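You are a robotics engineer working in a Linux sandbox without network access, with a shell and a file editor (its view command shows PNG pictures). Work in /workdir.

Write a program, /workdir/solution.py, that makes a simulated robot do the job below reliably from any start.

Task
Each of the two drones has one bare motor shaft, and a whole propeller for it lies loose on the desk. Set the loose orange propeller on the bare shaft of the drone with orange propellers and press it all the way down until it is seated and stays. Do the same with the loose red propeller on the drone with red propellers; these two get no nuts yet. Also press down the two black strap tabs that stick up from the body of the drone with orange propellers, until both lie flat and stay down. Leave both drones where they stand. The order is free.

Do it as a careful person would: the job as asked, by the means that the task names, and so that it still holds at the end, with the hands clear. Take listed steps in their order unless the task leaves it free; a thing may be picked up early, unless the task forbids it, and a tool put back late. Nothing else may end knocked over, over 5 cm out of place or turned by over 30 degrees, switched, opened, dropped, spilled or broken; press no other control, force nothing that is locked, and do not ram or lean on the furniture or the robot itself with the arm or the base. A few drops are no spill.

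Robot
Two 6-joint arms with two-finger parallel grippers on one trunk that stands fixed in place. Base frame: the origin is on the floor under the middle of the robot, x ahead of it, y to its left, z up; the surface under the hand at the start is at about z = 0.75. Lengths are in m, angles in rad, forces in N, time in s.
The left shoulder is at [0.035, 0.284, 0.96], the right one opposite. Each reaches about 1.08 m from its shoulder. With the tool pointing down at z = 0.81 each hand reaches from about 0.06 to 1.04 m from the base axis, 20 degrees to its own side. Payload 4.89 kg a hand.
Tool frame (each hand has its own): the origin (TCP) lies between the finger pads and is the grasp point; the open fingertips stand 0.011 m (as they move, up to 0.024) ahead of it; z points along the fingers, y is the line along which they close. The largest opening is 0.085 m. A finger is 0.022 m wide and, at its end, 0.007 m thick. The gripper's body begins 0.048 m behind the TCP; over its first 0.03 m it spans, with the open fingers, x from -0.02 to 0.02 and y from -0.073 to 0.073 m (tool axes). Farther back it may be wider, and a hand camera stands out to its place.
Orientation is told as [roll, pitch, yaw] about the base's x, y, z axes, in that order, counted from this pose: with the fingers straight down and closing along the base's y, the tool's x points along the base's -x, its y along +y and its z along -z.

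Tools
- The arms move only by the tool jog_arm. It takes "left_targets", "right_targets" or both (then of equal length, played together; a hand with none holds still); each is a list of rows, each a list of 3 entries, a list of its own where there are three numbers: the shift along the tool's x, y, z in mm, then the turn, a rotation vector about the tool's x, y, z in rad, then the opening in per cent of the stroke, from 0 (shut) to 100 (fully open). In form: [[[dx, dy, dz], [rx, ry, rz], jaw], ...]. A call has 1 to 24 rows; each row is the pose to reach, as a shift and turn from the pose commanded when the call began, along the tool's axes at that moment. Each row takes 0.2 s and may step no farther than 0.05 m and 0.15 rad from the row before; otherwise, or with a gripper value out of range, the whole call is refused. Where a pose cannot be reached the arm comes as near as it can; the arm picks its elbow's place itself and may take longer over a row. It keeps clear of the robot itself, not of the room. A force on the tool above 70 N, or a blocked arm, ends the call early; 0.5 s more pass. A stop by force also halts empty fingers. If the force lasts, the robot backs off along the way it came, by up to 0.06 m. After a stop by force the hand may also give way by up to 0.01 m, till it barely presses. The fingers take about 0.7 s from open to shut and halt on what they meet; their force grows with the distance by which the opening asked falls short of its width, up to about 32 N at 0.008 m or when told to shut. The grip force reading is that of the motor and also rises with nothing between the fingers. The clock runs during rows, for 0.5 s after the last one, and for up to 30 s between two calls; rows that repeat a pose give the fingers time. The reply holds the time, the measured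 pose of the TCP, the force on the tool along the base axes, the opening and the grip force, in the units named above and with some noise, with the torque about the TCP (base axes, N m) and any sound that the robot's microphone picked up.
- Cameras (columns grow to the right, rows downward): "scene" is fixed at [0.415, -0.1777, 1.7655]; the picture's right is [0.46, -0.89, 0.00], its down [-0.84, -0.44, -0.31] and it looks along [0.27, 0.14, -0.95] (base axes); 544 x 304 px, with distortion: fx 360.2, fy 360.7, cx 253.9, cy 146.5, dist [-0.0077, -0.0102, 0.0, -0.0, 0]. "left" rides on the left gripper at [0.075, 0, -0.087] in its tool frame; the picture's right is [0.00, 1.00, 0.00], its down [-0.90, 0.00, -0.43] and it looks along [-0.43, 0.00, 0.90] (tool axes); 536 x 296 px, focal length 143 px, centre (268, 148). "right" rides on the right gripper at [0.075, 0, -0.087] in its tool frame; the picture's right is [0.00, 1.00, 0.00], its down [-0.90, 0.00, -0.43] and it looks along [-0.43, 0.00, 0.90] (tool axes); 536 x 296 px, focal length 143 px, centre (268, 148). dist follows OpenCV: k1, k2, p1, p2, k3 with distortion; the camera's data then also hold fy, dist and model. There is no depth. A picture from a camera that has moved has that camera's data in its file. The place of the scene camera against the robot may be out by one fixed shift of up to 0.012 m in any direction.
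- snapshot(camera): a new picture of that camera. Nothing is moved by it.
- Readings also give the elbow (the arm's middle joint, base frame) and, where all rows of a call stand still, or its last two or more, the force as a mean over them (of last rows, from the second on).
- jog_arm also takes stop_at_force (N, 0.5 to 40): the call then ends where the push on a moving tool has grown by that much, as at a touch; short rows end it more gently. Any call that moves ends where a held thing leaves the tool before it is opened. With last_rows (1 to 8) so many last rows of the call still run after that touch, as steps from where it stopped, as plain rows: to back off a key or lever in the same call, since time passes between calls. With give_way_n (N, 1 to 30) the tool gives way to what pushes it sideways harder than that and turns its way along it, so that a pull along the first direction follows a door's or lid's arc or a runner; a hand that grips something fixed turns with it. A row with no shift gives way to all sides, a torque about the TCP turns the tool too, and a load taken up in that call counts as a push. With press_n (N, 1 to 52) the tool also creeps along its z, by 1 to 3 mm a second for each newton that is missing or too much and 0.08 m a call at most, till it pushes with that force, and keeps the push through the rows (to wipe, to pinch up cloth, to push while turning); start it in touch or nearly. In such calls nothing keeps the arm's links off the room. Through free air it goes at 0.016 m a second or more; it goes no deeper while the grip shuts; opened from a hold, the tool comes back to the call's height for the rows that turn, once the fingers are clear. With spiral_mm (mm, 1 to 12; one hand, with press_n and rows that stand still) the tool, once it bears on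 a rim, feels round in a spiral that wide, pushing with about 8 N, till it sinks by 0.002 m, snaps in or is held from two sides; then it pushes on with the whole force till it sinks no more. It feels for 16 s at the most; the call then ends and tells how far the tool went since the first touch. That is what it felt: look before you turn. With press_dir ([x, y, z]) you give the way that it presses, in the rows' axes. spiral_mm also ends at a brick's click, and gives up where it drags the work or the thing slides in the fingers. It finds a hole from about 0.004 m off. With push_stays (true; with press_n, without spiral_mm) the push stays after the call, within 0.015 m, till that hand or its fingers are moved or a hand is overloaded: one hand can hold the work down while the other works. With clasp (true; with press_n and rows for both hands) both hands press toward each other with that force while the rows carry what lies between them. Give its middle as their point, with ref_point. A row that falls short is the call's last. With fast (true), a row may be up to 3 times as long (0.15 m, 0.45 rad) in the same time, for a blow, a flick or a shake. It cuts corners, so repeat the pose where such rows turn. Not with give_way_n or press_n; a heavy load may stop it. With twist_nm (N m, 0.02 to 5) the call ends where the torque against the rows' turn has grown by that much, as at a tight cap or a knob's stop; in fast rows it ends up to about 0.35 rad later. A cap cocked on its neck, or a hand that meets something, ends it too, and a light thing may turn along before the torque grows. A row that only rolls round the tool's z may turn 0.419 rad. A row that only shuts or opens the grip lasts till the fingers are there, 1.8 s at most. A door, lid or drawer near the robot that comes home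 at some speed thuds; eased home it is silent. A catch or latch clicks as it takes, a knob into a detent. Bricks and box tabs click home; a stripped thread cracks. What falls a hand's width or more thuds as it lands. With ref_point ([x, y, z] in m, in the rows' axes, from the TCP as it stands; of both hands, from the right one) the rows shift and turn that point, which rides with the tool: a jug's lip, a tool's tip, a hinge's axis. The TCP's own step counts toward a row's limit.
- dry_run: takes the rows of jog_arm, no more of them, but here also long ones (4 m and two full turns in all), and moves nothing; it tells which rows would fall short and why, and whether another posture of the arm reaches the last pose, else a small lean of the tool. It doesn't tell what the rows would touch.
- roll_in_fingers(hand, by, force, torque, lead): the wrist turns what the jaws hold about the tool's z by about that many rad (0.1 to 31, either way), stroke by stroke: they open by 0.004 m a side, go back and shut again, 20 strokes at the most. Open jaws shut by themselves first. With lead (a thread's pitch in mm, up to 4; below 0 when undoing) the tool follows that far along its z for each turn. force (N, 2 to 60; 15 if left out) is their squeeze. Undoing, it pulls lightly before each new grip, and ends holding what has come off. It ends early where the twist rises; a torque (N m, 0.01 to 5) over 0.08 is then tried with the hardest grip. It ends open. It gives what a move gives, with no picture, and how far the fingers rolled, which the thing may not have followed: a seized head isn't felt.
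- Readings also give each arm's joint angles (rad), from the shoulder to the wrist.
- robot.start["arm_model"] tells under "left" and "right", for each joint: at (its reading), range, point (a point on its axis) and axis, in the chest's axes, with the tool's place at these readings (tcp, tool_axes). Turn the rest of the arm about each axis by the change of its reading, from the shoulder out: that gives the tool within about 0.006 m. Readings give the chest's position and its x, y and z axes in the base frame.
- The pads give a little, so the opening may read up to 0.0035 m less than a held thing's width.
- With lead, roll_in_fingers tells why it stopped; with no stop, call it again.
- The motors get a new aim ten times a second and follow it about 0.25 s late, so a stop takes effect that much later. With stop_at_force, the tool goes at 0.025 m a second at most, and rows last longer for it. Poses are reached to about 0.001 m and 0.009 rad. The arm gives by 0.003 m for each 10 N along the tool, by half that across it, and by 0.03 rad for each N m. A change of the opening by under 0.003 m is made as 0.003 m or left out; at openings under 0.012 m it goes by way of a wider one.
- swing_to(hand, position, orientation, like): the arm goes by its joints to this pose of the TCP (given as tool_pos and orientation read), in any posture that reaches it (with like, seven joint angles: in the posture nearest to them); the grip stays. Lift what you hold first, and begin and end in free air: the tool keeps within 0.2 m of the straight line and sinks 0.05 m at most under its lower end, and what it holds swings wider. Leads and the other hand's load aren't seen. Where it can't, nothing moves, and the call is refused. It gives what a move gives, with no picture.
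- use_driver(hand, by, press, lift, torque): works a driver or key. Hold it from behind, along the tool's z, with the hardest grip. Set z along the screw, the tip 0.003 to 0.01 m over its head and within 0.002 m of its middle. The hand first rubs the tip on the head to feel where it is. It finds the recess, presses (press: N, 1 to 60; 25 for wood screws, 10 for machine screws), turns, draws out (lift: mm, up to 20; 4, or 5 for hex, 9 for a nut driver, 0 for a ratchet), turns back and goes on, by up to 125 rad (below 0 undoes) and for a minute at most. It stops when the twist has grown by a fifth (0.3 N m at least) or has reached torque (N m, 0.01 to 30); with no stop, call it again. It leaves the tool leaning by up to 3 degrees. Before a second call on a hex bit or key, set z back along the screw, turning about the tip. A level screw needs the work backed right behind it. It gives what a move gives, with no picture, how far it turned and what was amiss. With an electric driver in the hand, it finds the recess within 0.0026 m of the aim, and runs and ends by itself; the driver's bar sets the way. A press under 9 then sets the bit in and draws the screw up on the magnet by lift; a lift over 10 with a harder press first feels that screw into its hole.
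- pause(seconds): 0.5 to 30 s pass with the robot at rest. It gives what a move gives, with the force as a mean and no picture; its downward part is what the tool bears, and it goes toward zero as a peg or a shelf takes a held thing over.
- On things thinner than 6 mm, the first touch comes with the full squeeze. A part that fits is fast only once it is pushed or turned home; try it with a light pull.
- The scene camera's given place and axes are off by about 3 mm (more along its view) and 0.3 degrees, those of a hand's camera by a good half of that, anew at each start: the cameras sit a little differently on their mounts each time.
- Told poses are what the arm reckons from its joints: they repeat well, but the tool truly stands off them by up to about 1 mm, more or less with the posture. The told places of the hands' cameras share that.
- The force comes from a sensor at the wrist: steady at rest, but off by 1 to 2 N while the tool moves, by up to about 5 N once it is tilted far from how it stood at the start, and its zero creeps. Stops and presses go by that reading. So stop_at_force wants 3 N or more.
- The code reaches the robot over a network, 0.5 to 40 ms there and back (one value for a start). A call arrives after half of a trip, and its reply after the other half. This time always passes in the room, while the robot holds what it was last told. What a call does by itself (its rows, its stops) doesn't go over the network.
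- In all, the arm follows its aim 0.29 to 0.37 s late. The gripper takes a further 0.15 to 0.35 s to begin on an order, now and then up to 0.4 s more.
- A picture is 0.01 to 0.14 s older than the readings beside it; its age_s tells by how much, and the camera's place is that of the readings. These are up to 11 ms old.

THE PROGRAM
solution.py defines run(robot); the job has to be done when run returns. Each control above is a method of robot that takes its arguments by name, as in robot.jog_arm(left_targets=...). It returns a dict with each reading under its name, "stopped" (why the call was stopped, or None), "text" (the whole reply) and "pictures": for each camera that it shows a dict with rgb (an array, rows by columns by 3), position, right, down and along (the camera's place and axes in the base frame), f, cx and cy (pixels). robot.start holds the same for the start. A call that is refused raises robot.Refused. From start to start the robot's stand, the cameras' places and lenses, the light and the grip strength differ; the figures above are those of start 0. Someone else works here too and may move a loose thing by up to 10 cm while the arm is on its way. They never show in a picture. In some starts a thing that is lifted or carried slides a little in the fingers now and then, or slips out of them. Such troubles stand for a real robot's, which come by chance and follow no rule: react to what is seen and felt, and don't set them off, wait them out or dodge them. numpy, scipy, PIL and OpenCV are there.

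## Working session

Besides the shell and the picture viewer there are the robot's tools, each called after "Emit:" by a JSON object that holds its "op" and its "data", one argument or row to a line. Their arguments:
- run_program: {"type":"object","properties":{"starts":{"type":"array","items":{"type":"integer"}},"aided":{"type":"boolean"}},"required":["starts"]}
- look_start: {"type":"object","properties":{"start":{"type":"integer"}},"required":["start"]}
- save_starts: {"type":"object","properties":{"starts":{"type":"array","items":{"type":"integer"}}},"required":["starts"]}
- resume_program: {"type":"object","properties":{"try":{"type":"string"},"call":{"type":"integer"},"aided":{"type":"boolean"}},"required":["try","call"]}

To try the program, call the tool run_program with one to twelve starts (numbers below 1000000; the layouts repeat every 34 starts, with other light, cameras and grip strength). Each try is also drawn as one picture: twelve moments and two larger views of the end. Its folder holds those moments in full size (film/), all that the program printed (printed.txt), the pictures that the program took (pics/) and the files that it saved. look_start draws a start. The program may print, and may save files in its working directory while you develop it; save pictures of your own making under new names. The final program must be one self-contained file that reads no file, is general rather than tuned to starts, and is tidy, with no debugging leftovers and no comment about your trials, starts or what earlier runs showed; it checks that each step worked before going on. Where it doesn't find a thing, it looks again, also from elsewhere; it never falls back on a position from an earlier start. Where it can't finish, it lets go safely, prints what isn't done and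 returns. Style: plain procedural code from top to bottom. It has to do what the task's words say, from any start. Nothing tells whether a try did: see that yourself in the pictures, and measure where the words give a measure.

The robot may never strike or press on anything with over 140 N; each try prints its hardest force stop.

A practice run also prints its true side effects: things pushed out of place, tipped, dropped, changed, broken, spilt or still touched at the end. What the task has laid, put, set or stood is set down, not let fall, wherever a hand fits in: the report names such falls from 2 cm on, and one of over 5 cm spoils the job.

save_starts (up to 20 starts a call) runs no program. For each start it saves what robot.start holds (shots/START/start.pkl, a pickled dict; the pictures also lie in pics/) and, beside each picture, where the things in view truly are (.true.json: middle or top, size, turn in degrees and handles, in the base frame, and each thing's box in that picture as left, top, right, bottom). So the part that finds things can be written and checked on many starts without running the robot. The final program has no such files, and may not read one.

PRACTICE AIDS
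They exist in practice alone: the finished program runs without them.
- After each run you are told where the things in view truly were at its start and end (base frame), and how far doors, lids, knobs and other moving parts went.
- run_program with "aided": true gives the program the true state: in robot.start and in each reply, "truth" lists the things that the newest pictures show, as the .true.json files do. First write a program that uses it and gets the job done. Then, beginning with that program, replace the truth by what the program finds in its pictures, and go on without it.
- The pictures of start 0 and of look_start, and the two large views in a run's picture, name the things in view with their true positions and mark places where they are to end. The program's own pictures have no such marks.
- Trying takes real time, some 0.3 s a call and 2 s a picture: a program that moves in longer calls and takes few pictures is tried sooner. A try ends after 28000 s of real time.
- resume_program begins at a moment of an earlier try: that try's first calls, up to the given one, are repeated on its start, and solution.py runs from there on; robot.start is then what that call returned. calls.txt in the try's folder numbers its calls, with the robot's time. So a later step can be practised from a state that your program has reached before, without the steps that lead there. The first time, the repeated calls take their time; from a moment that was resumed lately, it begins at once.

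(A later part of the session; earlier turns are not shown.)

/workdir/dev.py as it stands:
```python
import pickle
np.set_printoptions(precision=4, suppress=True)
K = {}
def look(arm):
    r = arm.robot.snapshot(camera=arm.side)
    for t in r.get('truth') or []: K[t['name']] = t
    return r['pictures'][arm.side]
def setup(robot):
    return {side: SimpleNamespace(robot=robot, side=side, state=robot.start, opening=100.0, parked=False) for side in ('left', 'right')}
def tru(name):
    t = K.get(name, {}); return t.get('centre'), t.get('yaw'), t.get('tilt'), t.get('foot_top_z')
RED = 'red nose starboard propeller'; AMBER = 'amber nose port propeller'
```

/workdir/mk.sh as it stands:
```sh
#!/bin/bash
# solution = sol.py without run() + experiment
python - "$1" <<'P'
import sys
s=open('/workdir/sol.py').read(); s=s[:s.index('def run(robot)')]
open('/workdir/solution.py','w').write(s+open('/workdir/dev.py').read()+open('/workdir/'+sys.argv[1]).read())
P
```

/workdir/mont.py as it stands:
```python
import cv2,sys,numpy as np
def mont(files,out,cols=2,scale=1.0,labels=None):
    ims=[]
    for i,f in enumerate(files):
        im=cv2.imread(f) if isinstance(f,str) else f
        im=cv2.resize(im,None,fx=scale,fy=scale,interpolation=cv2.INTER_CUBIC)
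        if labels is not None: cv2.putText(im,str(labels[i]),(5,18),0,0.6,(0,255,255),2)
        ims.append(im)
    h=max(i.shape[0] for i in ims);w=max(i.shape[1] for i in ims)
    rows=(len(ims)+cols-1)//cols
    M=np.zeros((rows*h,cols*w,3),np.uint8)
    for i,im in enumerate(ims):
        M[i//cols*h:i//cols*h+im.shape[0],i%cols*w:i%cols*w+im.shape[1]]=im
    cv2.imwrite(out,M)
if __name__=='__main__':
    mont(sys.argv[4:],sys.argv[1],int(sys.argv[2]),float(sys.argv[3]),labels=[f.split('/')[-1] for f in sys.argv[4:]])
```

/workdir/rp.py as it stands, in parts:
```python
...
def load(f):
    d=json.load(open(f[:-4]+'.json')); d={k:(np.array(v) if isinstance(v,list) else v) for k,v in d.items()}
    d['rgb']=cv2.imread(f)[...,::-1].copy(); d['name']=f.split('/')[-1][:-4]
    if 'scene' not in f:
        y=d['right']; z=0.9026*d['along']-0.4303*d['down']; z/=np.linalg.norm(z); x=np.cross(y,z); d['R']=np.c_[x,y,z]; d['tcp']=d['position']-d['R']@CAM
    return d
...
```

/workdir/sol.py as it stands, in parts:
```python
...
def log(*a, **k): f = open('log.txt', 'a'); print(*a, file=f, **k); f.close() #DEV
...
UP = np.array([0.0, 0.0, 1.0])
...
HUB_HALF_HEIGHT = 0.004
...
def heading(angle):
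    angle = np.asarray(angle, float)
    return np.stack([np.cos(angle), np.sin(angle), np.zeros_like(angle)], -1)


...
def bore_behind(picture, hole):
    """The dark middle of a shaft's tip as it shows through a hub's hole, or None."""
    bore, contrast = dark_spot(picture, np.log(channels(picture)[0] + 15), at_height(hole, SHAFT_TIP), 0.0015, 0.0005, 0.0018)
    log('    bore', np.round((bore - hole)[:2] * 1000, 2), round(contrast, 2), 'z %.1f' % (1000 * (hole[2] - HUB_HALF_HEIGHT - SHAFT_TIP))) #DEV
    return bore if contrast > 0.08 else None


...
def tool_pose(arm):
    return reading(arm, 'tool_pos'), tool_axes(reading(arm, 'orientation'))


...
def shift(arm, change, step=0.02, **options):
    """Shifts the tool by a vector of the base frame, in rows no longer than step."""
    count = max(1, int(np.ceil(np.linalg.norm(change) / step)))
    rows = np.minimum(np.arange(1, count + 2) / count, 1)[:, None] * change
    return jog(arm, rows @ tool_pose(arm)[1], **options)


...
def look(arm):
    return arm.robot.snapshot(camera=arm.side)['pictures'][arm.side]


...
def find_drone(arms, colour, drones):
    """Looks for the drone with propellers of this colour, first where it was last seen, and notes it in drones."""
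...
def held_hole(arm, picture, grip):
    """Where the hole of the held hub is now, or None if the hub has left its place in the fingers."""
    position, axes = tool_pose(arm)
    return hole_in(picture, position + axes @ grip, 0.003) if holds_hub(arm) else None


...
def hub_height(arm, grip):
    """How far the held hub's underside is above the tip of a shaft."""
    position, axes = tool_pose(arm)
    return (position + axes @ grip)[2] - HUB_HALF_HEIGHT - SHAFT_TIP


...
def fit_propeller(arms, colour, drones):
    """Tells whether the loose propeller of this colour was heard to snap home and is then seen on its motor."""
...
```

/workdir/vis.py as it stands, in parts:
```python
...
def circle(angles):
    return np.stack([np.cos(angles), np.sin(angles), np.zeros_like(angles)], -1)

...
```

```bash
cd /workdir && cat > t12.py <<'E'
import sys,glob,numpy as np,cv2
run=sys.argv[1]; ims=[]
for d in sorted(glob.glob(f'runs/{run}_start*')):
    L=[l[l.index('P '):].split() for l in open(d+'/log.txt') if 'P left' in l or 'P right' in l]
    for side in ('right','left'):
        A=np.array([[float(x) for x in l[2:]] for l in L if l[1]==side])
        if not len(A): continue
        im=np.full((400,400,3),255,np.uint8); cv2.line(im,(200,0),(200,400),(200,200,200)); cv2.line(im,(0,200),(400,200),(200,200,200)); cv2.circle(im,(200,200),100,(200,200,200))
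        for r in A:
            cv2.circle(im,(int(200+200*r[2]),int(200-200*r[3])),5,(0,160,0) if r[7] else (0,0,255),-1)
        cv2.putText(im,f'{d[-7:]} {side} {A[:,7].sum():.0f}/{len(A)}',(5,15),0,0.5,(0,0,0)); ims.append(im)
        err=A[:,4:6]-A[:,0:2]-A[:,2:4]
        print(d,side,'follow err mean',err.mean(0).round(2),'sd',err.std(0).round(2),'after',np.nanmean(A[:,8:10],0).round(2),np.nanstd(A[:,8:10],0).round(2),'step+bias sd',(A[:,:2]+A[:,2:4]).std(0).round(2))
cv2.imwrite('view/a.png',np.hstack(ims))
E
python t12.py 046
```

```text
runs/046_start21 right follow err mean [ 0.08 -0.18] sd [0.36 0.4 ] after [0.08 0.02] [0.1  0.07] step+bias sd [0.32 0.34]
runs/046_start21 left follow err mean [0.22 0.05] sd [0.25 0.34] after [-0.03 -0.1 ] [0.08 0.07] step+bias sd [0.39 0.3 ]
runs/046_start23 right follow err mean [-0.05 -0.07] sd [0.35 0.42] after [-0.04 -0.03] [0.13 0.09] step+bias sd [0.35 0.31]
runs/046_start23 left follow err mean [ 0.17 -0.07] sd [0.27 0.42] after [-0.03 -0.11] [0.1  0.07] step+bias sd [0.34 0.36]
```

View /workdir/view/a.png

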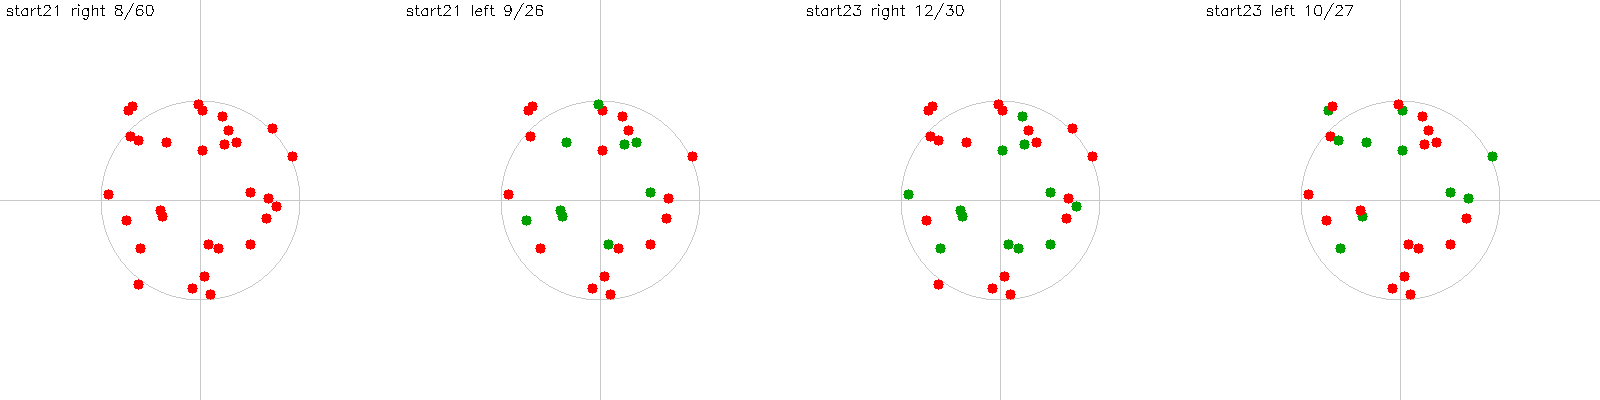

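```bash
cd /workdir && sed -i 's/int(200+200\*r\[2\]),int(200-200\*r\[3\])/int(200+130*(r[4]-r[0])),int(200-130*(r[5]-r[1]))/; s/(200,200),100,/(200,200),65,/' t12.py && python t12.py 046 >/dev/null; grep -h -o "P right.*" runs/046_start21/log.txt | awk '{printf "%s:%s ", $9,$10} END{print ""}'; grep -E "held" runs/046_start2*/log.txt
```

```text
2.12:0 10.12:1 2.12:0 10.52:1 9.22:1 2.22:0 2.22:0 9.02:1 9.82:1 9.02:1 2.12:0 2.22:0 2.12:0 2.32:0 2.02:0 9.52:1 2.32:0 1.92:0 2.02:0 2.22:0 2.32:0 10.32:1 2.42:0 2.02:0 2.22:0 2.12:0 2.12:0 2.22:0 2.42:0 2.72:0 2.5:0 2.7:0 2.39:0 2.59:0 2.49:0 2.2:0 2.39:0 2.5:0 2.49:0 2.4:0 2.5:0 2.4:0 2.49:0 2.4:0 2.49:0 2.39:0 2.69:0 2.6:0 2.5:0 2.49:0 2.49:0 2.6:0 2.39:0 2.39:0 2.0:0 2.5:0 2.49:0 2.39:0 2.59:0 2.7:0 
runs/046_start21/log.txt:  held [0.9 1.6] 0.0137 17.5
runs/046_start21/log.txt:  held [1.  1.7] 0.0137 18.4
runs/046_start21/log.txt:  held [2.3 2.1] 0.0137 17.9
runs/046_start23/log.txt:  held [3.5 1.9] 0.0136 21.5
runs/046_start23/log.txt:  held [2.2 2.2] 0.0136 18.1
```

View /workdir/view/a.png

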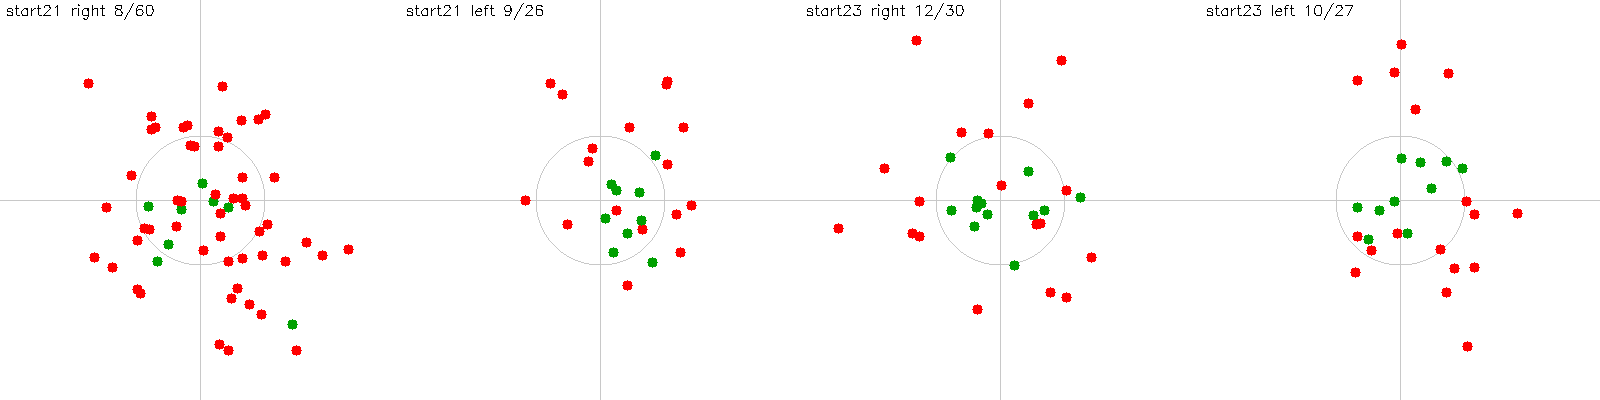

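```bash
cd /workdir && python - <<'P'
import json,glob,cv2
from mont import mont
fs=[]
for f in sorted(glob.glob('runs/046_start21/pics/*right.json'),key=lambda f:int(f.split('/')[-1].split('_')[0])):
    d=json.load(open(f)); p=d['position']
    if p[2]<0.935 and abs(p[1]+0.207)<0.02: fs.append((f[:-5]+'.png',p))
print(len(fs)); print([f.split('/')[-1][:-10] for f,_ in fs])
sel=fs[::max(1,len(fs)//18)][:18]
mont([cv2.imread(f)[165:197,252:284] for f,_ in sel],'view/a.png',6,8,labels=[f.split('/')[-1][:-10]+' %.4f'%p[2] for f,p in sel])
P
grep -E "hand" runs/046_start21/log.txt | awk 'NR%12==0' | cut -c1-100 | head -20
```

```text
8
['054', '072', '081', '106', '115', '124', '171', '218']
    hand [180.41 266.32] 0.0137    bore [-0.36 -0.02] 0.34 z 4.8
    hand [180.32 266.18] 0.0137    bore [ 0.27 -0.36] 0.3 z 2.3
    hand [180.35 266.63] 0.0137    bore [0.29 0.02] 0.37 z -9.0
    hand [180.49 266.41] 0.0137    bore [-0.49 -0.02] 0.43 z 2.9
    hand [180.42 266.49] 0.0137    bore [-0.6 -0.4] 0.63 z 4.1
    hand [180.33 266.17] 0.0137    bore [0.04 0.24] 0.37 z 4.5
    hand [180.44 266.24] 0.0137    bore [0.24 0.13] 0.23 z 7.1
    hand [180.4  266.18] 0.0137    bore [-0.31 -0.27] 0.29 z 6.7
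    hand [180.22 266.33] 0.0137    bore [-1.62 -1.09] 0.16 z 7.1
    hand [180.05 266.2 ] 0.0137    bore [ 0.44 -0.24] 0.41 z 6.7
    hand [180.47 266.28] 0.0137    bore [-0.13  0.47] 0.43 z 7.1
    hand [180.12 266.06] 0.0137    bore [ 1.18 -0.64] 0.3 z 6.3
    hand [180.23 266.06] 0.0137    bore [1.11 0.53] 0.25 z 6.5
    hand [180.33 266.22] 0.0137    bore [ 0.13 -0.02] 0.45 z 6.6
    hand [180.29 266.08] 0.0137    bore [ 0.69 -0.09] 0.41 z 6.3
    hand [180.1  267.27] 0.0137    bore [0.27 0.07] 0.31 z 6.8
    hand [180.08 267.39] 0.0137    bore [ 0.69 -0.24] 0.34 z 3.0
    hand [180.32 267.38] 0.0137    bore [ 0.02 -0.18] 0.3 z -9.4
    hand [180.3  267.35] 0.0137    bore [-0.07 -0.82] 0.3 z 5.6
    hand [180.22 267.31] 0.0137    bore [ 0.76 -0.4 ] 0.29 z 3.3
```

View /workdir/view/a.png

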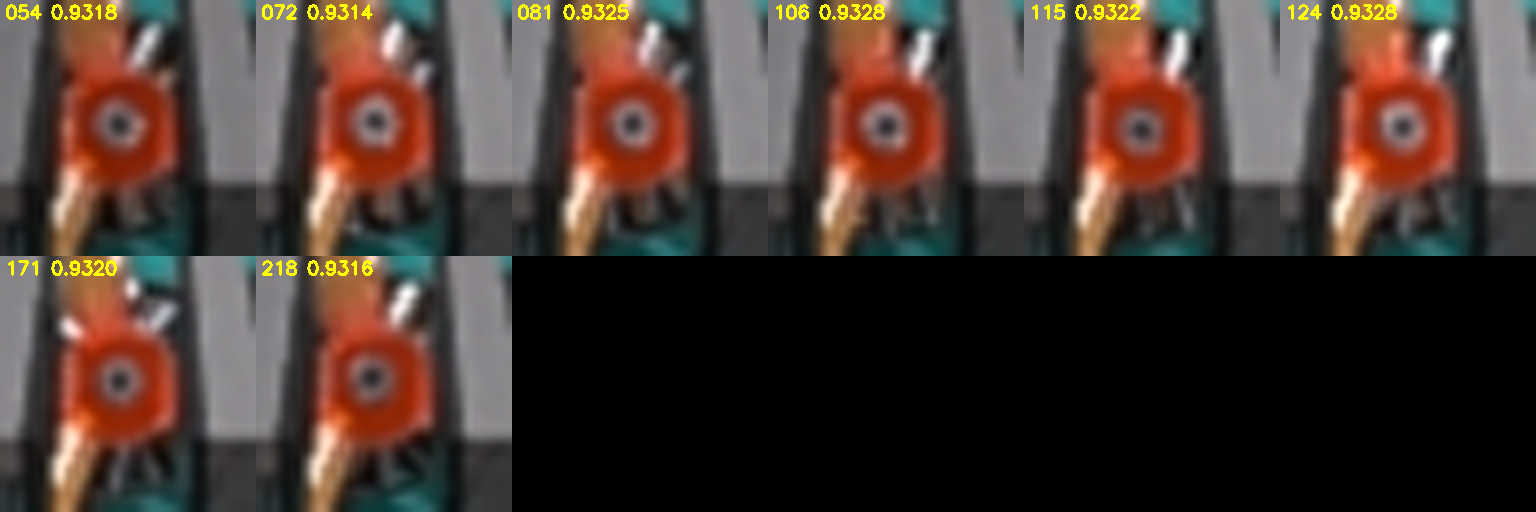

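```bash
cd /workdir && python - <<'P'
import json,glob,cv2
from mont import mont
fs=[]
for f in sorted(glob.glob('runs/046_start21/pics/*right.json'),key=lambda f:int(f.split('/')[-1].split('_')[0])):
    d=json.load(open(f)); p=d['position']
    if 0.94<p[2]<0.9465 and abs(p[1]+0.207)<0.02: fs.append((f[:-5]+'.png',p))
print(len(fs))
sel=fs[::max(1,len(fs)//24)][:24]
mont([cv2.imread(f)[165:197,252:284] for f,_ in sel],'view/a.png',8,6,labels=[f.split('/')[-1][:-10] for f,p in sel])
P
grep -h -o "P right.*" runs/046_start21/log.txt | sed -n '20,45p' | cut -c9-60
```

```text
80
0.58 0.56 -0.04 -0.44 0.8 -0.6 2.22 0 nan nan
0.04 -0.93 0.14 0.35 0.7 -1.4 2.32 0 nan nan
-0.02 0.16 0.09 -0.24 0.2 0.1 10.32 1 -0.02 0.11
-0.38 -0.2 0.34 0.01 0.0 -1.0 2.42 0 nan nan
0.24 -0.29 0.01 0.25 0.1 -0.3 2.02 0 nan nan
0.13 -1.18 -0.35 0.32 -0.3 -1.4 2.22 0 nan nan
-0.42 0.49 0.18 0.29 -0.1 1.1 2.12 0 nan nan
0.02 -0.44 -0.31 0.3 -0.7 -0.5 2.12 0 nan nan
0.58 0.11 -0.31 -0.42 0.1 -0.2 2.22 0 nan nan
0.0 0.02 0.36 0.36 0.14 0.43 2.42 0 nan nan
-0.31 -0.13 0.38 -0.03 0.04 -0.17 2.72 0 nan nan
-0.4 -0.2 0.01 0.45 -0.47 0.22 2.5 0 nan nan
-0.42 -0.16 -0.36 0.45 -0.76 0.4 2.7 0 nan nan
-0.38 -0.02 -0.19 -0.08 -1.19 -0.46 2.39 0 nan nan
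-0.36 -0.31 0.33 -0.09 0.11 -1.19 2.59 0 nan nan
-0.11 -0.22 0.05 -0.47 0.63 -1.38 2.49 0 nan nan
-0.31 -0.02 0.25 0.04 0.15 -0.26 2.2 0 nan nan
0.09 -0.64 -0.17 0.29 -0.58 -1.16 2.39 0 nan nan
0.56 -0.47 -0.2 -0.05 1.04 -0.9 2.5 0 nan nan
0.56 -0.38 -0.37 -0.1 0.71 -1.49 2.49 0 nan nan
0.91 -0.31 -0.3 -0.24 0.94 -0.7 2.4 0 nan nan
0.31 0.18 0.25 -0.22 1.45 -0.2 2.5 0 nan nan
0.0 -0.22 -0.01 0.48 0.45 0.4 2.4 0 nan nan
-0.13 -0.38 0.46 0.22 0.03 -0.48 2.49 0 nan nan
-0.82 0.38 0.04 -0.22 -0.66 0.1 2.4 0 nan nan
0.07 -0.29 -0.34 0.47 -0.79 0.61 2.49 0 nan nan
```

View /workdir/view/a.png

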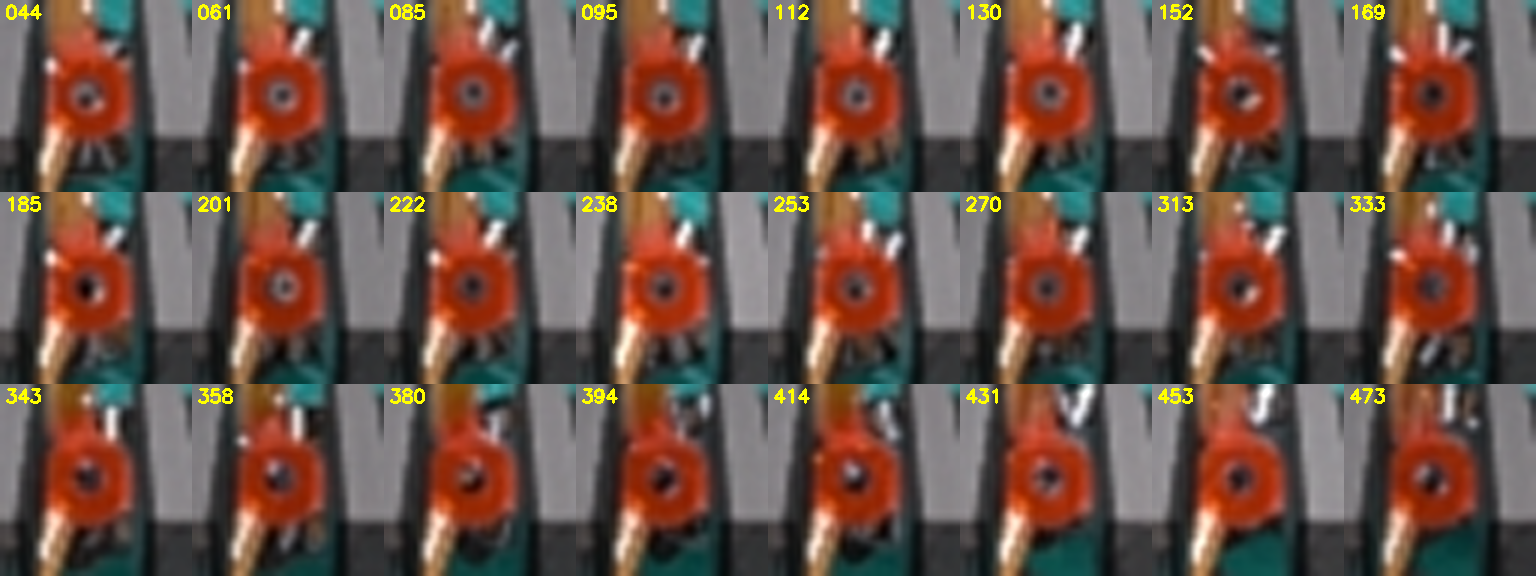

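```bash
cd /workdir && cat > e35.py <<'E'
DATA = []
_thread = thread_onto
def thread_onto(arm, grip):
    if not _thread(arm, grip): return False
    pic = look(arm); hole = held_hole(arm, pic, grip); shaft = bore_behind(pic, hole)
    DATA.append(dict(side=arm.side, pic=pic, hole=hole, shaft=shaft, inside=True))
    shift(arm, (0.007 - hub_height(arm, grip)) * UP, 0.002)
    rng = np.random.default_rng(2)
    for k in range(44):
        r = [0.3, 0.7, 1.1, 1.5, 2.0, 2.5, 3.0, 3.7, 4.5, 6.0, 0.5][k % 11] / 1000
        aim = shaft + r * heading(rng.uniform(0, 7)) + (HUB_HALF_HEIGHT + (0.007, 0.0025)[k % 2]) * UP
        p, a = tool_pose(arm)
        shift(arm, aim - (p + a @ grip), 0.005)
        pic = look(arm); hole = held_hole(arm, pic, grip)
        if hole is None: break
        DATA.append(dict(side=arm.side, pic=pic, hole=hole, shaft=shaft, inside=False))
    pickle.dump(DATA, open('bore.pkl', 'wb'))
    p, a = tool_pose(arm)
    shift(arm, shaft + (HUB_HALF_HEIGHT + 0.007) * UP - (p + a @ grip), 0.005)
    return _thread(arm, grip)
ATTEMPTS = 4
def run(robot):
    arms = setup(robot); drones = {}
    find_drone(arms, 'orange', drones); find_drone(arms, 'red', drones)
    for colour in ('orange', 'red'): print(colour, fit_propeller(arms, colour, drones))
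E
./mk.sh e35.py
```

```text
(no output)
```

Emit:
{"op": "run_program", "data": {
  "starts": [21,23,14,5,8,11],
  "aided": true
}}

```text
start 21: the program ran to its end; ended at 256 s after 287 calls; force stops 0; side effects: none; picture: runs/047_start21/film.png
truly, at the start (base frame, m): amber drone nose port motor middle [0.745, -0.205, 0.776], turned to -0.0 degrees (shut 0.0, open 360.0); red drone nose starboard motor middle [0.765, 0.209, 0.776], turned to 0.0 degrees (shut 0.0, open 360.0); amber drone nose strap tab middle [0.839, -0.075, 0.808], turned to 70.0 degrees (shut 0.0, open 70.0); amber drone tail strap tab middle [0.864, -0.201, 0.817], turned to 70.0 degrees (shut 0.0, open 70.0); amber nose port propeller middle [0.75, -0.396, 0.757], turned -90.0 degrees; drone video goggles middle [0.793, -0.592, 0.801], turned -20.0 degrees; red nose port propeller middle [0.74, 0.019, 0.786], turned -89.0 degrees; red drone nose port motor middle [0.736, 0.031, 0.775], turned to 0.3 degrees (shut 0.0, open 360.0); amber tail port propeller middle [0.868, -0.221, 0.788], turned -90.0 degrees; padded pouch middle [0.92, -0.377, 0.77]; amber drone tail port motor middle [0.877, -0.228, 0.776], turned to -0.0 degrees (shut 0.0, open 360.0); red drone nose strap tab middle [0.827, 0.147, 0.796], turned to -0.0 degrees (shut 0.0, open 70.0); red drone nose battery strap middle [0.822, 0.122, 0.79], slid to -0.0 (shut -0.003, open 0.003); red-propeller drone middle [0.817, 0.109, 0.777], turned -99.0 degrees; amber drone nose battery strap middle [0.831, -0.13, 0.797], slid to -0.0 (shut -0.003, open 0.003); red nose starboard propeller middle [0.763, 0.371, 0.754], turned -90.0 degrees
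truly, at the end (base frame, m): amber drone nose port motor middle [0.746, -0.206, 0.774], turned to -3.1 degrees (shut 0.0, open 360.0); red drone nose starboard motor middle [0.766, 0.21, 0.776], turned to 1.7 degrees (shut 0.0, open 360.0); amber drone nose strap tab middle [0.837, -0.073, 0.809], turned to 70.0 degrees (shut 0.0, open 70.0); amber drone tail strap tab middle [0.864, -0.199, 0.819], turned to 70.0 degrees (shut 0.0, open 70.0); red drone power socket middle [0.914, 0.098, 0.807], turned to 8.0 degrees (shut -15.0, open 45.0); red drone tail strap tab middle [0.856, 0.065, 0.797], turned to -0.0 degrees (shut 0.0, open 70.0); red drone tail battery strap middle [0.86, 0.09, 0.792], slid to -0.0 (shut -0.003, open 0.003); red drone nose strap tab middle [0.826, 0.147, 0.796], turned to -0.0 degrees (shut 0.0, open 70.0); red drone nose battery strap middle [0.822, 0.122, 0.79], slid to -0.0 (shut -0.003, open 0.003); red drone power wires middle [0.903, 0.093, 0.788], turned to -0.0 degrees (shut -10.0, open 10.0); red tail starboard propeller middle [0.895, 0.198, 0.786], turned -90.0 degrees; red tail port propeller middle [0.861, 0.021, 0.786], turned -89.0 degrees; red-propeller drone middle [0.816, 0.109, 0.777], turned -100.0 degrees; red drone tail starboard motor middle [0.898, 0.186, 0.776], turned to 0.3 degrees (shut 0.0, open 360.0); red drone tail port motor middle [0.866, 0.009, 0.775], turned to 1.3 degrees (shut 0.0, open 360.0); propeller nut middle [0.733, 0.032, 0.793], turned -90.0 degrees
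truly, parts that move: amber drone nose port motor turns from 0 (shut) to 360 (open) degrees: -0 at the start, -3.1 to 0.1 on the way, -3.1 at the end; red drone nose starboard motor turns from 0 (shut) to 360 (open) degrees: 0 at the start, -0.2 to 1.7 on the way, 1.7 at the end; amber drone nose strap tab turns from 0 (shut) to 70 (open) degrees: 70 at the start, 70 to 70 on the way, 70 at the end; amber drone tail strap tab turns from 0 (shut) to 70 (open) degrees: 70 at the start, 70 to 70 on the way, 70 at the end; red drone nose port motor turns from 0 (shut) to 360 (open) degrees: 0.3 at the start, 0.3 to 0.3 on the way, 0.3 at the end; amber drone tail port motor turns from 0 (shut) to 360 (open) degrees: -0 at the start, -0 to -0 on the way, -0 at the end; red drone nose strap tab turns from 0 (shut) to 70 (open) degrees: -0 at the start, -0 to -0 on the way, -0 at the end; red drone nose battery strap slides from -3 (shut) to 3 (open) mm: -0 at the start, -0 to -0 on the way, -0 at the end
orange True
red True

start 23: the program ran to its end; ended at 267 s after 296 calls; force stops 0; side effects: none; picture: runs/047_start23/film.png
truly, at the start (base frame, m): amber drone nose port motor middle [0.745, -0.205, 0.776], turned to -0.0 degrees (shut 0.0, open 360.0); red drone nose starboard motor middle [0.765, 0.209, 0.776], turned to 0.0 degrees (shut 0.0, open 360.0); amber drone nose strap tab middle [0.839, -0.075, 0.808], turned to 70.0 degrees (shut 0.0, open 70.0); amber drone tail strap tab middle [0.864, -0.201, 0.817], turned to 70.0 degrees (shut 0.0, open 70.0); red drone nose strap tab middle [0.827, 0.147, 0.796], turned to -0.0 degrees (shut 0.0, open 70.0); red drone nose battery strap middle [0.822, 0.122, 0.79], slid to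 -0.0 (shut -0.003, open 0.003); red nose port propeller middle [0.74, 0.019, 0.786], turned -89.0 degrees; red-propeller drone middle [0.817, 0.109, 0.777], turned -99.0 degrees; red drone nose port motor middle [0.736, 0.031, 0.775], turned to 0.3 degrees (shut 0.0, open 360.0); amber nose port propeller middle [0.75, -0.396, 0.757], turned -90.0 degrees; red drone tail battery strap middle [0.861, 0.09, 0.792], slid to -0.0 (shut -0.003, open 0.003); red drone tail strap tab middle [0.857, 0.065, 0.797], turned to -0.0 degrees (shut 0.0, open 70.0); red tail starboard propeller middle [0.894, 0.199, 0.786], turned -90.0 degrees; red drone tail starboard motor middle [0.897, 0.187, 0.776], turned to -0.3 degrees (shut 0.0, open 360.0); tied strap bundle middle [0.881, 0.246, 0.77], turned -88.0 degrees; amber nose starboard propeller middle [0.777, -0.012, 0.788], turned -90.0 degrees
truly, at the end (base frame, m): amber drone nose port motor middle [0.745, -0.207, 0.774], turned to -4.0 degrees (shut 0.0, open 360.0); red drone nose starboard motor middle [0.766, 0.209, 0.776], turned to 0.4 degrees (shut 0.0, open 360.0); amber drone nose strap tab middle [0.836, -0.074, 0.809], turned to 70.0 degrees (shut 0.0, open 70.0); amber drone tail strap tab middle [0.863, -0.2, 0.819], turned to 70.0 degrees (shut 0.0, open 70.0); red drone power socket middle [0.915, 0.098, 0.807], turned to 8.0 degrees (shut -15.0, open 45.0); red drone tail strap tab middle [0.856, 0.064, 0.797], turned to -0.0 degrees (shut 0.0, open 70.0); red drone tail battery strap middle [0.861, 0.09, 0.792], slid to -0.0 (shut -0.003, open 0.003); red drone nose strap tab middle [0.827, 0.147, 0.796], turned to -0.0 degrees (shut 0.0, open 70.0); red drone nose battery strap middle [0.822, 0.122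, 0.79], slid to -0.0 (shut -0.003, open 0.003); red drone power wires middle [0.903, 0.092, 0.788], turned to -0.0 degrees (shut -10.0, open 10.0); red tail starboard propeller middle [0.895, 0.198, 0.786], turned -90.0 degrees; red tail port propeller middle [0.862, 0.02, 0.786], turned -89.0 degrees; red-propeller drone middle [0.816, 0.109, 0.777], turned -100.0 degrees; red drone tail starboard motor middle [0.898, 0.186, 0.776], turned to 0.5 degrees (shut 0.0, open 360.0); red drone tail port motor middle [0.866, 0.009, 0.775], turned to 1.3 degrees (shut 0.0, open 360.0); propeller nut middle [0.734, 0.032, 0.793], turned -90.0 degrees
truly, parts that move: amber drone nose port motor turns from 0 (shut) to 360 (open) degrees: -0 at the start, -4 to -0 on the way, -4 at the end; red drone nose starboard motor turns from 0 (shut) to 360 (open) degrees: 0 at the start, 0 to 0.4 on the way, 0.4 at the end; amber drone nose strap tab turns from 0 (shut) to 70 (open) degrees: 70 at the start, 70 to 70 on the way, 70 at the end; amber drone tail strap tab turns from 0 (shut) to 70 (open) degrees: 70 at the start, 70 to 70 on the way, 70 at the end; red drone nose strap tab turns from 0 (shut) to 70 (open) degrees: -0 at the start, -0 to -0 on the way, -0 at the end; red drone nose battery strap slides from -3 (shut) to 3 (open) mm: -0 at the start, -0 to -0 on the way, -0 at the end; red drone nose port motor turns from 0 (shut) to 360 (open) degrees: 0.3 at the start, 0.3 to 0.3 on the way, 0.3 at the end; red drone tail battery strap slides from -3 (shut) to 3 (open) mm: -0 at the start, -0 to -0 on the way, -0 at the end
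orange True
red True

start 14: the program ran to its end; ended at 265 s after 309 calls; force stops 0; side effects: none; picture: runs/047_start14/film.png
truly, at the start (base frame, m): amber drone nose port motor middle [0.745, -0.205, 0.776], turned to -0.0 degrees (shut 0.0, open 360.0); red drone nose starboard motor middle [0.765, 0.209, 0.776], turned to 0.0 degrees (shut 0.0, open 360.0); amber drone nose strap tab middle [0.839, -0.075, 0.808], turned to 70.0 degrees (shut 0.0, open 70.0); amber drone tail strap tab middle [0.864, -0.201, 0.817], turned to 70.0 degrees (shut 0.0, open 70.0); red drone nose strap tab middle [0.827, 0.147, 0.796], turned to -0.0 degrees (shut 0.0, open 70.0); red nose starboard propeller middle [0.763, 0.371, 0.754], turned -90.0 degrees; red drone nose battery strap middle [0.822, 0.122, 0.79], slid to -0.0 (shut -0.003, open 0.003); tied strap bundle middle [0.881, 0.247, 0.77], turned -88.0 degrees; red tail starboard propeller middle [0.894, 0.199, 0.786], turned -90.0 degrees; red-propeller drone middle [0.817, 0.109, 0.777], turned -99.0 degrees; red drone tail starboard motor middle [0.897, 0.187, 0.776], turned to -0.3 degrees (shut 0.0, open 360.0); red drone tail battery strap middle [0.861, 0.09, 0.792], slid to -0.0 (shut -0.003, open 0.003); propeller nut middle [0.736, 0.031, 0.793], turned -89.0 degrees; red nose port propeller middle [0.74, 0.019, 0.786], turned -89.0 degrees; red drone tail strap tab middle [0.857, 0.065, 0.797], turned to -0.0 degrees (shut 0.0, open 70.0); red drone nose port motor middle [0.736, 0.031, 0.775], turned to 0.3 degrees (shut 0.0, open 360.0)
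truly, at the end (base frame, m): amber drone nose port motor middle [0.745, -0.207, 0.774], turned to 1.4 degrees (shut 0.0, open 360.0); red drone nose starboard motor middle [0.766, 0.21, 0.776], turned to -0.9 degrees (shut 0.0, open 360.0); amber drone nose strap tab middle [0.835, -0.074, 0.809], turned to 70.0 degrees (shut 0.0, open 70.0); amber drone tail strap tab middle [0.863, -0.199, 0.819], turned to 70.0 degrees (shut 0.0, open 70.0); red drone power socket middle [0.914, 0.098, 0.807], turned to 8.0 degrees (shut -15.0, open 45.0); red drone tail strap tab middle [0.856, 0.065, 0.797], turned to -0.0 degrees (shut 0.0, open 70.0); red drone tail battery strap middle [0.86, 0.09, 0.792], slid to -0.0 (shut -0.003, open 0.003); red drone nose strap tab middle [0.826, 0.147, 0.796], turned to -0.0 degrees (shut 0.0, open 70.0); red drone nose battery strap middle [0.822, 0.122, 0.79], slid to -0.0 (shut -0.003, open 0.003); red drone power wires middle [0.903, 0.093, 0.788], turned to -0.0 degrees (shut -10.0, open 10.0); red tail starboard propeller middle [0.895, 0.198, 0.786], turned -90.0 degrees; red tail port propeller middle [0.861, 0.021, 0.786], turned -89.0 degrees; red-propeller drone middle [0.816, 0.109, 0.777], turned -100.0 degrees; red drone tail starboard motor middle [0.898, 0.186, 0.776], turned to 0.3 degrees (shut 0.0, open 360.0); red drone tail port motor middle [0.866, 0.009, 0.775], turned to 1.3 degrees (shut 0.0, open 360.0); propeller nut middle [0.734, 0.032, 0.793], turned -89.0 degrees
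truly, parts that move: amber drone nose port motor turns from 0 (shut) to 360 (open) degrees: -0 at the start, -1.8 to 2.6 on the way, 1.4 at the end; red drone nose starboard motor turns from 0 (shut) to 360 (open) degrees: 0 at the start, -1.5 to 0 on the way, -0.9 at the end; amber drone nose strap tab turns from 0 (shut) to 70 (open) degrees: 70 at the start, 70 to 70 on the way, 70 at the end; amber drone tail strap tab turns from 0 (shut) to 70 (open) degrees: 70 at the start, 70 to 70 on the way, 70 at the end; red drone nose strap tab turns from 0 (shut) to 70 (open) degrees: -0 at the start, -0 to -0 on the way, -0 at the end; red drone nose battery strap slides from -3 (shut) to 3 (open) mm: -0 at the start, -0 to -0 on the way, -0 at the end; red drone tail starboard motor turns from 0 (shut) to 360 (open) degrees: -0.3 at the start, -0.3 to 0.3 on the way, 0.3 at the end; red drone tail battery strap slides from -3 (shut) to 3 (open) mm: -0 at the start, -0 to -0 on the way, -0 at the end
orange True
red True

start 5: the program ran to its end; ended at 577 s after 674 calls; force stops 0; side effects: none; picture: runs/047_start5/film.png
truly, at the start (base frame, m): amber drone nose port motor middle [0.695, -0.155, 0.776], turned to -0.0 degrees (shut 0.0, open 360.0); red drone nose starboard motor middle [0.715, 0.259, 0.776], turned to 0.0 degrees (shut 0.0, open 360.0); amber drone nose strap tab middle [0.789, -0.025, 0.808], turned to 70.0 degrees (shut 0.0, open 70.0); amber drone tail strap tab middle [0.814, -0.151, 0.817], turned to 70.0 degrees (shut 0.0, open 70.0); amber tail port propeller middle [0.818, -0.171, 0.788], turned -90.0 degrees; amber nose port propeller middle [0.7, -0.346, 0.757], turned -90.0 degrees; amber drone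 nose battery strap middle [0.781, -0.08, 0.797], slid to -0.0 (shut -0.003, open 0.003); amber drone tail port motor middle [0.827, -0.178, 0.776], turned to -0.0 degrees (shut 0.0, open 360.0); amber drone tail battery strap middle [0.823, -0.096, 0.797], slid to -0.0 (shut -0.003, open 0.003); amber-propeller drone middle [0.775, -0.076, 0.777], turned -99.0 degrees; amber drone power socket middle [0.871, -0.099, 0.805], turned to 32.0 degrees (shut -15.0, open 45.0); red drone nose strap tab middle [0.777, 0.197, 0.796], turned to -0.0 degrees (shut 0.0, open 70.0); amber drone power wires middle [0.86, -0.091, 0.787], turned to -0.0 degrees (shut -10.0, open 10.0); padded pouch middle [0.87, -0.327, 0.77]; red drone nose battery strap middle [0.772, 0.172, 0.79], slid to -0.0 (shut -0.003, open 0.003); red nose starboard propeller middle [0.713, 0.421, 0.754], turned -90.0 degrees
truly, at the end (base frame, m): amber drone nose port motor middle [0.697, -0.16, 0.774], turned to 47.8 degrees (shut 0.0, open 360.0); red drone nose starboard motor middle [0.718, 0.26, 0.776], turned to 0.8 degrees (shut 0.0, open 360.0); amber drone nose strap tab middle [0.783, -0.024, 0.81], turned to 70.0 degrees (shut 0.0, open 70.0); amber drone tail strap tab middle [0.816, -0.149, 0.817], turned to 70.0 degrees (shut 0.0, open 70.0); red drone power socket middle [0.865, 0.146, 0.807], turned to 8.0 degrees (shut -15.0, open 45.0); red drone tail strap tab middle [0.806, 0.114, 0.797], turned to -0.0 degrees (shut 0.0, open 70.0); red drone tail battery strap middle [0.811, 0.139, 0.792], slid to 0.0 (shut -0.003, open 0.003); red drone power wires middle [0.853, 0.141, 0.788], turned to -0.1 degrees (shut -10.0, open 10.0); red drone nose strap tab middle [0.777, 0.197, 0.796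], turned to -0.0 degrees (shut 0.0, open 70.0); red drone nose battery strap middle [0.773, 0.172, 0.79], slid to -0.0 (shut -0.003, open 0.003); red tail starboard propeller middle [0.846, 0.247, 0.786], turned -90.0 degrees; red tail port propeller middle [0.811, 0.07, 0.786], turned -91.0 degrees; red drone tail starboard motor middle [0.849, 0.234, 0.776], turned to 0.9 degrees (shut 0.0, open 360.0); red drone tail port motor middle [0.816, 0.058, 0.776], turned to 0.1 degrees (shut 0.0, open 360.0); red-propeller drone middle [0.766, 0.158, 0.777], turned -101.0 degrees; amber tail starboard propeller middle [0.85, -0.006, 0.792], turned -87.0 degrees
truly, parts that move: amber drone nose port motor turns from 0 (shut) to 360 (open) degrees: -0 at the start, -0 to 50.8 on the way, 47.8 at the end; red drone nose starboard motor turns from 0 (shut) to 360 (open) degrees: 0 at the start, 0 to 0.9 on the way, 0.8 at the end; amber drone nose strap tab turns from 0 (shut) to 70 (open) degrees: 70 at the start, 70 to 70 on the way, 70 at the end; amber drone tail strap tab turns from 0 (shut) to 70 (open) degrees: 70 at the start, 70 to 70 on the way, 70 at the end; amber drone nose battery strap slides from -3 (shut) to 3 (open) mm: -0 at the start, -0 to -0 on the way, -0 at the end; amber drone tail port motor turns from 0 (shut) to 360 (open) degrees: -0 at the start, -0 to -0 on the way, 0 at the end; amber drone tail battery strap slides from -3 (shut) to 3 (open) mm: -0 at the start, -0 to -0 on the way, -0 at the end; amber drone power socket turns from -15 (shut) to 45 (open) degrees: 32 at the start, 32 to 32 on the way, 32 at the end
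orange True
red True

start 8: the program ran to its end; ended at 306 s after 344 calls; force stops 0; side effects: none; picture: runs/047_start8/film.png
truly, at the start (base frame, m): amber drone nose port motor middle [0.745, -0.255, 0.776], turned to -0.0 degrees (shut 0.0, open 360.0); red drone nose starboard motor middle [0.765, 0.159, 0.776], turned to 0.0 degrees (shut 0.0, open 360.0); amber drone nose strap tab middle [0.839, -0.125, 0.808], turned to 70.0 degrees (shut 0.0, open 70.0); amber drone tail strap tab middle [0.864, -0.251, 0.817], turned to 70.0 degrees (shut 0.0, open 70.0); red nose port propeller middle [0.74, -0.031, 0.786], turned -89.0 degrees; amber nose port propeller middle [0.75, -0.446, 0.757], turned -90.0 degrees; red drone nose port motor middle [0.736, -0.019, 0.775], turned to 0.3 degrees (shut 0.0, open 360.0); red drone nose strap tab middle [0.827, 0.097, 0.796], turned to -0.0 degrees (shut 0.0, open 70.0); red drone nose battery strap middle [0.822, 0.072, 0.79], slid to -0.0 (shut -0.003, open 0.003); amber drone nose battery strap middle [0.831, -0.18, 0.797], slid to -0.0 (shut -0.003, open 0.003); red-propeller drone middle [0.817, 0.059, 0.777], turned -99.0 degrees; amber-propeller drone middle [0.825, -0.176, 0.777], turned -99.0 degrees; amber nose starboard propeller middle [0.777, -0.062, 0.788], turned -90.0 degrees; amber tail port propeller middle [0.868, -0.271, 0.788], turned -90.0 degrees; amber drone nose starboard motor middle [0.773, -0.074, 0.776], turned to -0.1 degrees (shut 0.0, open 360.0); amber drone tail battery strap middle [0.873, -0.196, 0.797], slid to -0.0 (shut -0.003, open 0.003)
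truly, at the end (base frame, m): amber drone nose port motor middle [0.745, -0.257, 0.774], turned to -3.1 degrees (shut 0.0, open 360.0); red drone nose starboard motor middle [0.767, 0.16, 0.776], turned to 2.3 degrees (shut 0.0, open 360.0); amber drone nose strap tab middle [0.836, -0.124, 0.809], turned to 70.0 degrees (shut 0.0, open 70.0); amber drone tail strap tab middle [0.863, -0.25, 0.819], turned to 70.0 degrees (shut 0.0, open 70.0); red drone power socket middle [0.915, 0.047, 0.807], turned to 8.0 degrees (shut -15.0, open 45.0); red drone nose strap tab middle [0.827, 0.097, 0.796], turned to -0.0 degrees (shut 0.0, open 70.0); red drone tail strap tab middle [0.856, 0.014, 0.797], turned to -0.0 degrees (shut 0.0, open 70.0); red drone tail battery strap middle [0.861, 0.039, 0.792], slid to -0.0001 (shut -0.003, open 0.003); red drone nose battery strap middle [0.822, 0.072, 0.79], slid to -0.0 (shut -0.003, open 0.003); red drone power wires middle [0.903, 0.042, 0.788], turned to -0.1 degrees (shut -10.0, open 10.0); red tail starboard propeller middle [0.895, 0.148, 0.786], turned -90.0 degrees; red-propeller drone middle [0.816, 0.059, 0.777], turned -100.0 degrees; red tail port propeller middle [0.861, -0.03, 0.786], turned -89.0 degrees; red drone tail starboard motor middle [0.898, 0.135, 0.776], turned to 1.0 degrees (shut 0.0, open 360.0); red drone tail port motor middle [0.866, -0.042, 0.775], turned to 1.4 degrees (shut 0.0, open 360.0); red nose starboard propeller middle [0.766, 0.148, 0.786], turned -53.0 degrees
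truly, parts that move: amber drone nose port motor turns from 0 (shut) to 360 (open) degrees: -0 at the start, -3.1 to -0 on the way, -3.1 at the end; red drone nose starboard motor turns from 0 (shut) to 360 (open) degrees: 0 at the start, -2.5 to 2.3 on the way, 2.3 at the end; amber drone nose strap tab turns from 0 (shut) to 70 (open) degrees: 70 at the start, 70 to 70 on the way, 70 at the end; amber drone tail strap tab turns from 0 (shut) to 70 (open) degrees: 70 at the start, 70 to 70 on the way, 70 at the end; red drone nose port motor turns from 0 (shut) to 360 (open) degrees: 0.3 at the start, 0.3 to 0.3 on the way, 0.3 at the end; red drone nose strap tab turns from 0 (shut) to 70 (open) degrees: -0 at the start, -0 to -0 on the way, -0 at the end; red drone nose battery strap slides from -3 (shut) to 3 (open) mm: -0 at the start, -0 to -0 on the way, -0 at the end; amber drone nose battery strap slides from -3 (shut) to 3 (open) mm: -0 at the start, -0 to -0 on the way, -0 at the end
orange True
red True

start 11: the program ran to its end; ended at 420 s after 431 calls; force stops 0; side effects: none; picture: runs/047_start11/film.png
truly, at the start (base frame, m): amber drone nose port motor middle [0.695, -0.205, 0.776], turned to -0.0 degrees (shut 0.0, open 360.0); red drone nose starboard motor middle [0.715, 0.209, 0.776], turned to 0.0 degrees (shut 0.0, open 360.0); amber drone nose strap tab middle [0.789, -0.075, 0.808], turned to 70.0 degrees (shut 0.0, open 70.0); amber drone tail strap tab middle [0.814, -0.201, 0.817], turned to 70.0 degrees (shut 0.0, open 70.0); red nose port propeller middle [0.69, 0.019, 0.786], turned -89.0 degrees; red drone nose port motor middle [0.686, 0.031, 0.775], turned to 0.3 degrees (shut 0.0, open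 360.0); amber nose port propeller middle [0.7, -0.396, 0.757], turned -90.0 degrees; red drone nose strap tab middle [0.777, 0.147, 0.796], turned to -0.0 degrees (shut 0.0, open 70.0); red drone nose battery strap middle [0.772, 0.122, 0.79], slid to -0.0 (shut -0.003, open 0.003); red-propeller drone middle [0.767, 0.109, 0.777], turned -99.0 degrees; amber nose starboard propeller middle [0.727, -0.012, 0.788], turned -90.0 degrees; red drone tail strap tab middle [0.807, 0.065, 0.797], turned to -0.0 degrees (shut 0.0, open 70.0); red drone tail battery strap middle [0.811, 0.09, 0.792], slid to -0.0 (shut -0.003, open 0.003); amber drone nose starboard motor middle [0.723, -0.024, 0.776], turned to -0.1 degrees (shut 0.0, open 360.0); red nose starboard propeller middle [0.713, 0.371, 0.754], turned -90.0 degrees; red tail starboard propeller middle [0.844, 0.199, 0.786], turned -90.0 degrees
truly, at the end (base frame, m): amber drone nose port motor middle [0.695, -0.207, 0.776], turned to 11.3 degrees (shut 0.0, open 360.0); red drone nose starboard motor middle [0.718, 0.209, 0.776], turned to 6.2 degrees (shut 0.0, open 360.0); amber drone nose strap tab middle [0.788, -0.074, 0.808], turned to 70.0 degrees (shut 0.0, open 70.0); amber drone tail strap tab middle [0.815, -0.2, 0.817], turned to 70.0 degrees (shut 0.0, open 70.0); red drone power socket middle [0.864, 0.094, 0.807], turned to 8.0 degrees (shut -15.0, open 45.0); red drone tail strap tab middle [0.805, 0.062, 0.797], turned to -0.0 degrees (shut 0.0, open 70.0); red drone tail battery strap middle [0.81, 0.087, 0.792], slid to -0.0 (shut -0.003, open 0.003); red drone power wires middle [0.853, 0.088, 0.788], turned to -0.0 degrees (shut -10.0, open 10.0); red drone nose strap tab middle [0.777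, 0.145, 0.796], turned to -0.0 degrees (shut 0.0, open 70.0); red drone nose battery strap middle [0.772, 0.12, 0.79], slid to -0.0 (shut -0.003, open 0.003); red tail starboard propeller middle [0.847, 0.195, 0.786], turned -92.0 degrees; red tail port propeller middle [0.81, 0.018, 0.786], turned -92.0 degrees; red drone tail starboard motor middle [0.85, 0.182, 0.776], turned to 0.2 degrees (shut 0.0, open 360.0); red-propeller drone middle [0.766, 0.107, 0.777], turned -102.0 degrees; red drone tail port motor middle [0.814, 0.006, 0.776], turned to -0.0 degrees (shut 0.0, open 360.0); amber tail starboard propeller middle [0.854, -0.059, 0.788], turned -92.0 degrees
truly, parts that move: amber drone nose port motor turns from 0 (shut) to 360 (open) degrees: -0 at the start, -0 to 14.3 on the way, 11.3 at the end; red drone nose starboard motor turns from 0 (shut) to 360 (open) degrees: 0 at the start, -2.9 to 6.2 on the way, 6.2 at the end; amber drone nose strap tab turns from 0 (shut) to 70 (open) degrees: 70 at the start, 70 to 70 on the way, 70 at the end; amber drone tail strap tab turns from 0 (shut) to 70 (open) degrees: 70 at the start, 70 to 70 on the way, 70 at the end; red drone nose port motor turns from 0 (shut) to 360 (open) degrees: 0.3 at the start, 0.3 to 0.3 on the way, 0.3 at the end; red drone nose strap tab turns from 0 (shut) to 70 (open) degrees: -0 at the start, -0 to -0 on the way, -0 at the end; red drone nose battery strap slides from -3 (shut) to 3 (open) mm: -0 at the start, -0 to -0 on the way, -0 at the end; red drone tail strap tab turns from 0 (shut) to 70 (open) degrees: -0 at the start, -0 to -0 on the way, -0 at the end
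orange True
red True
```

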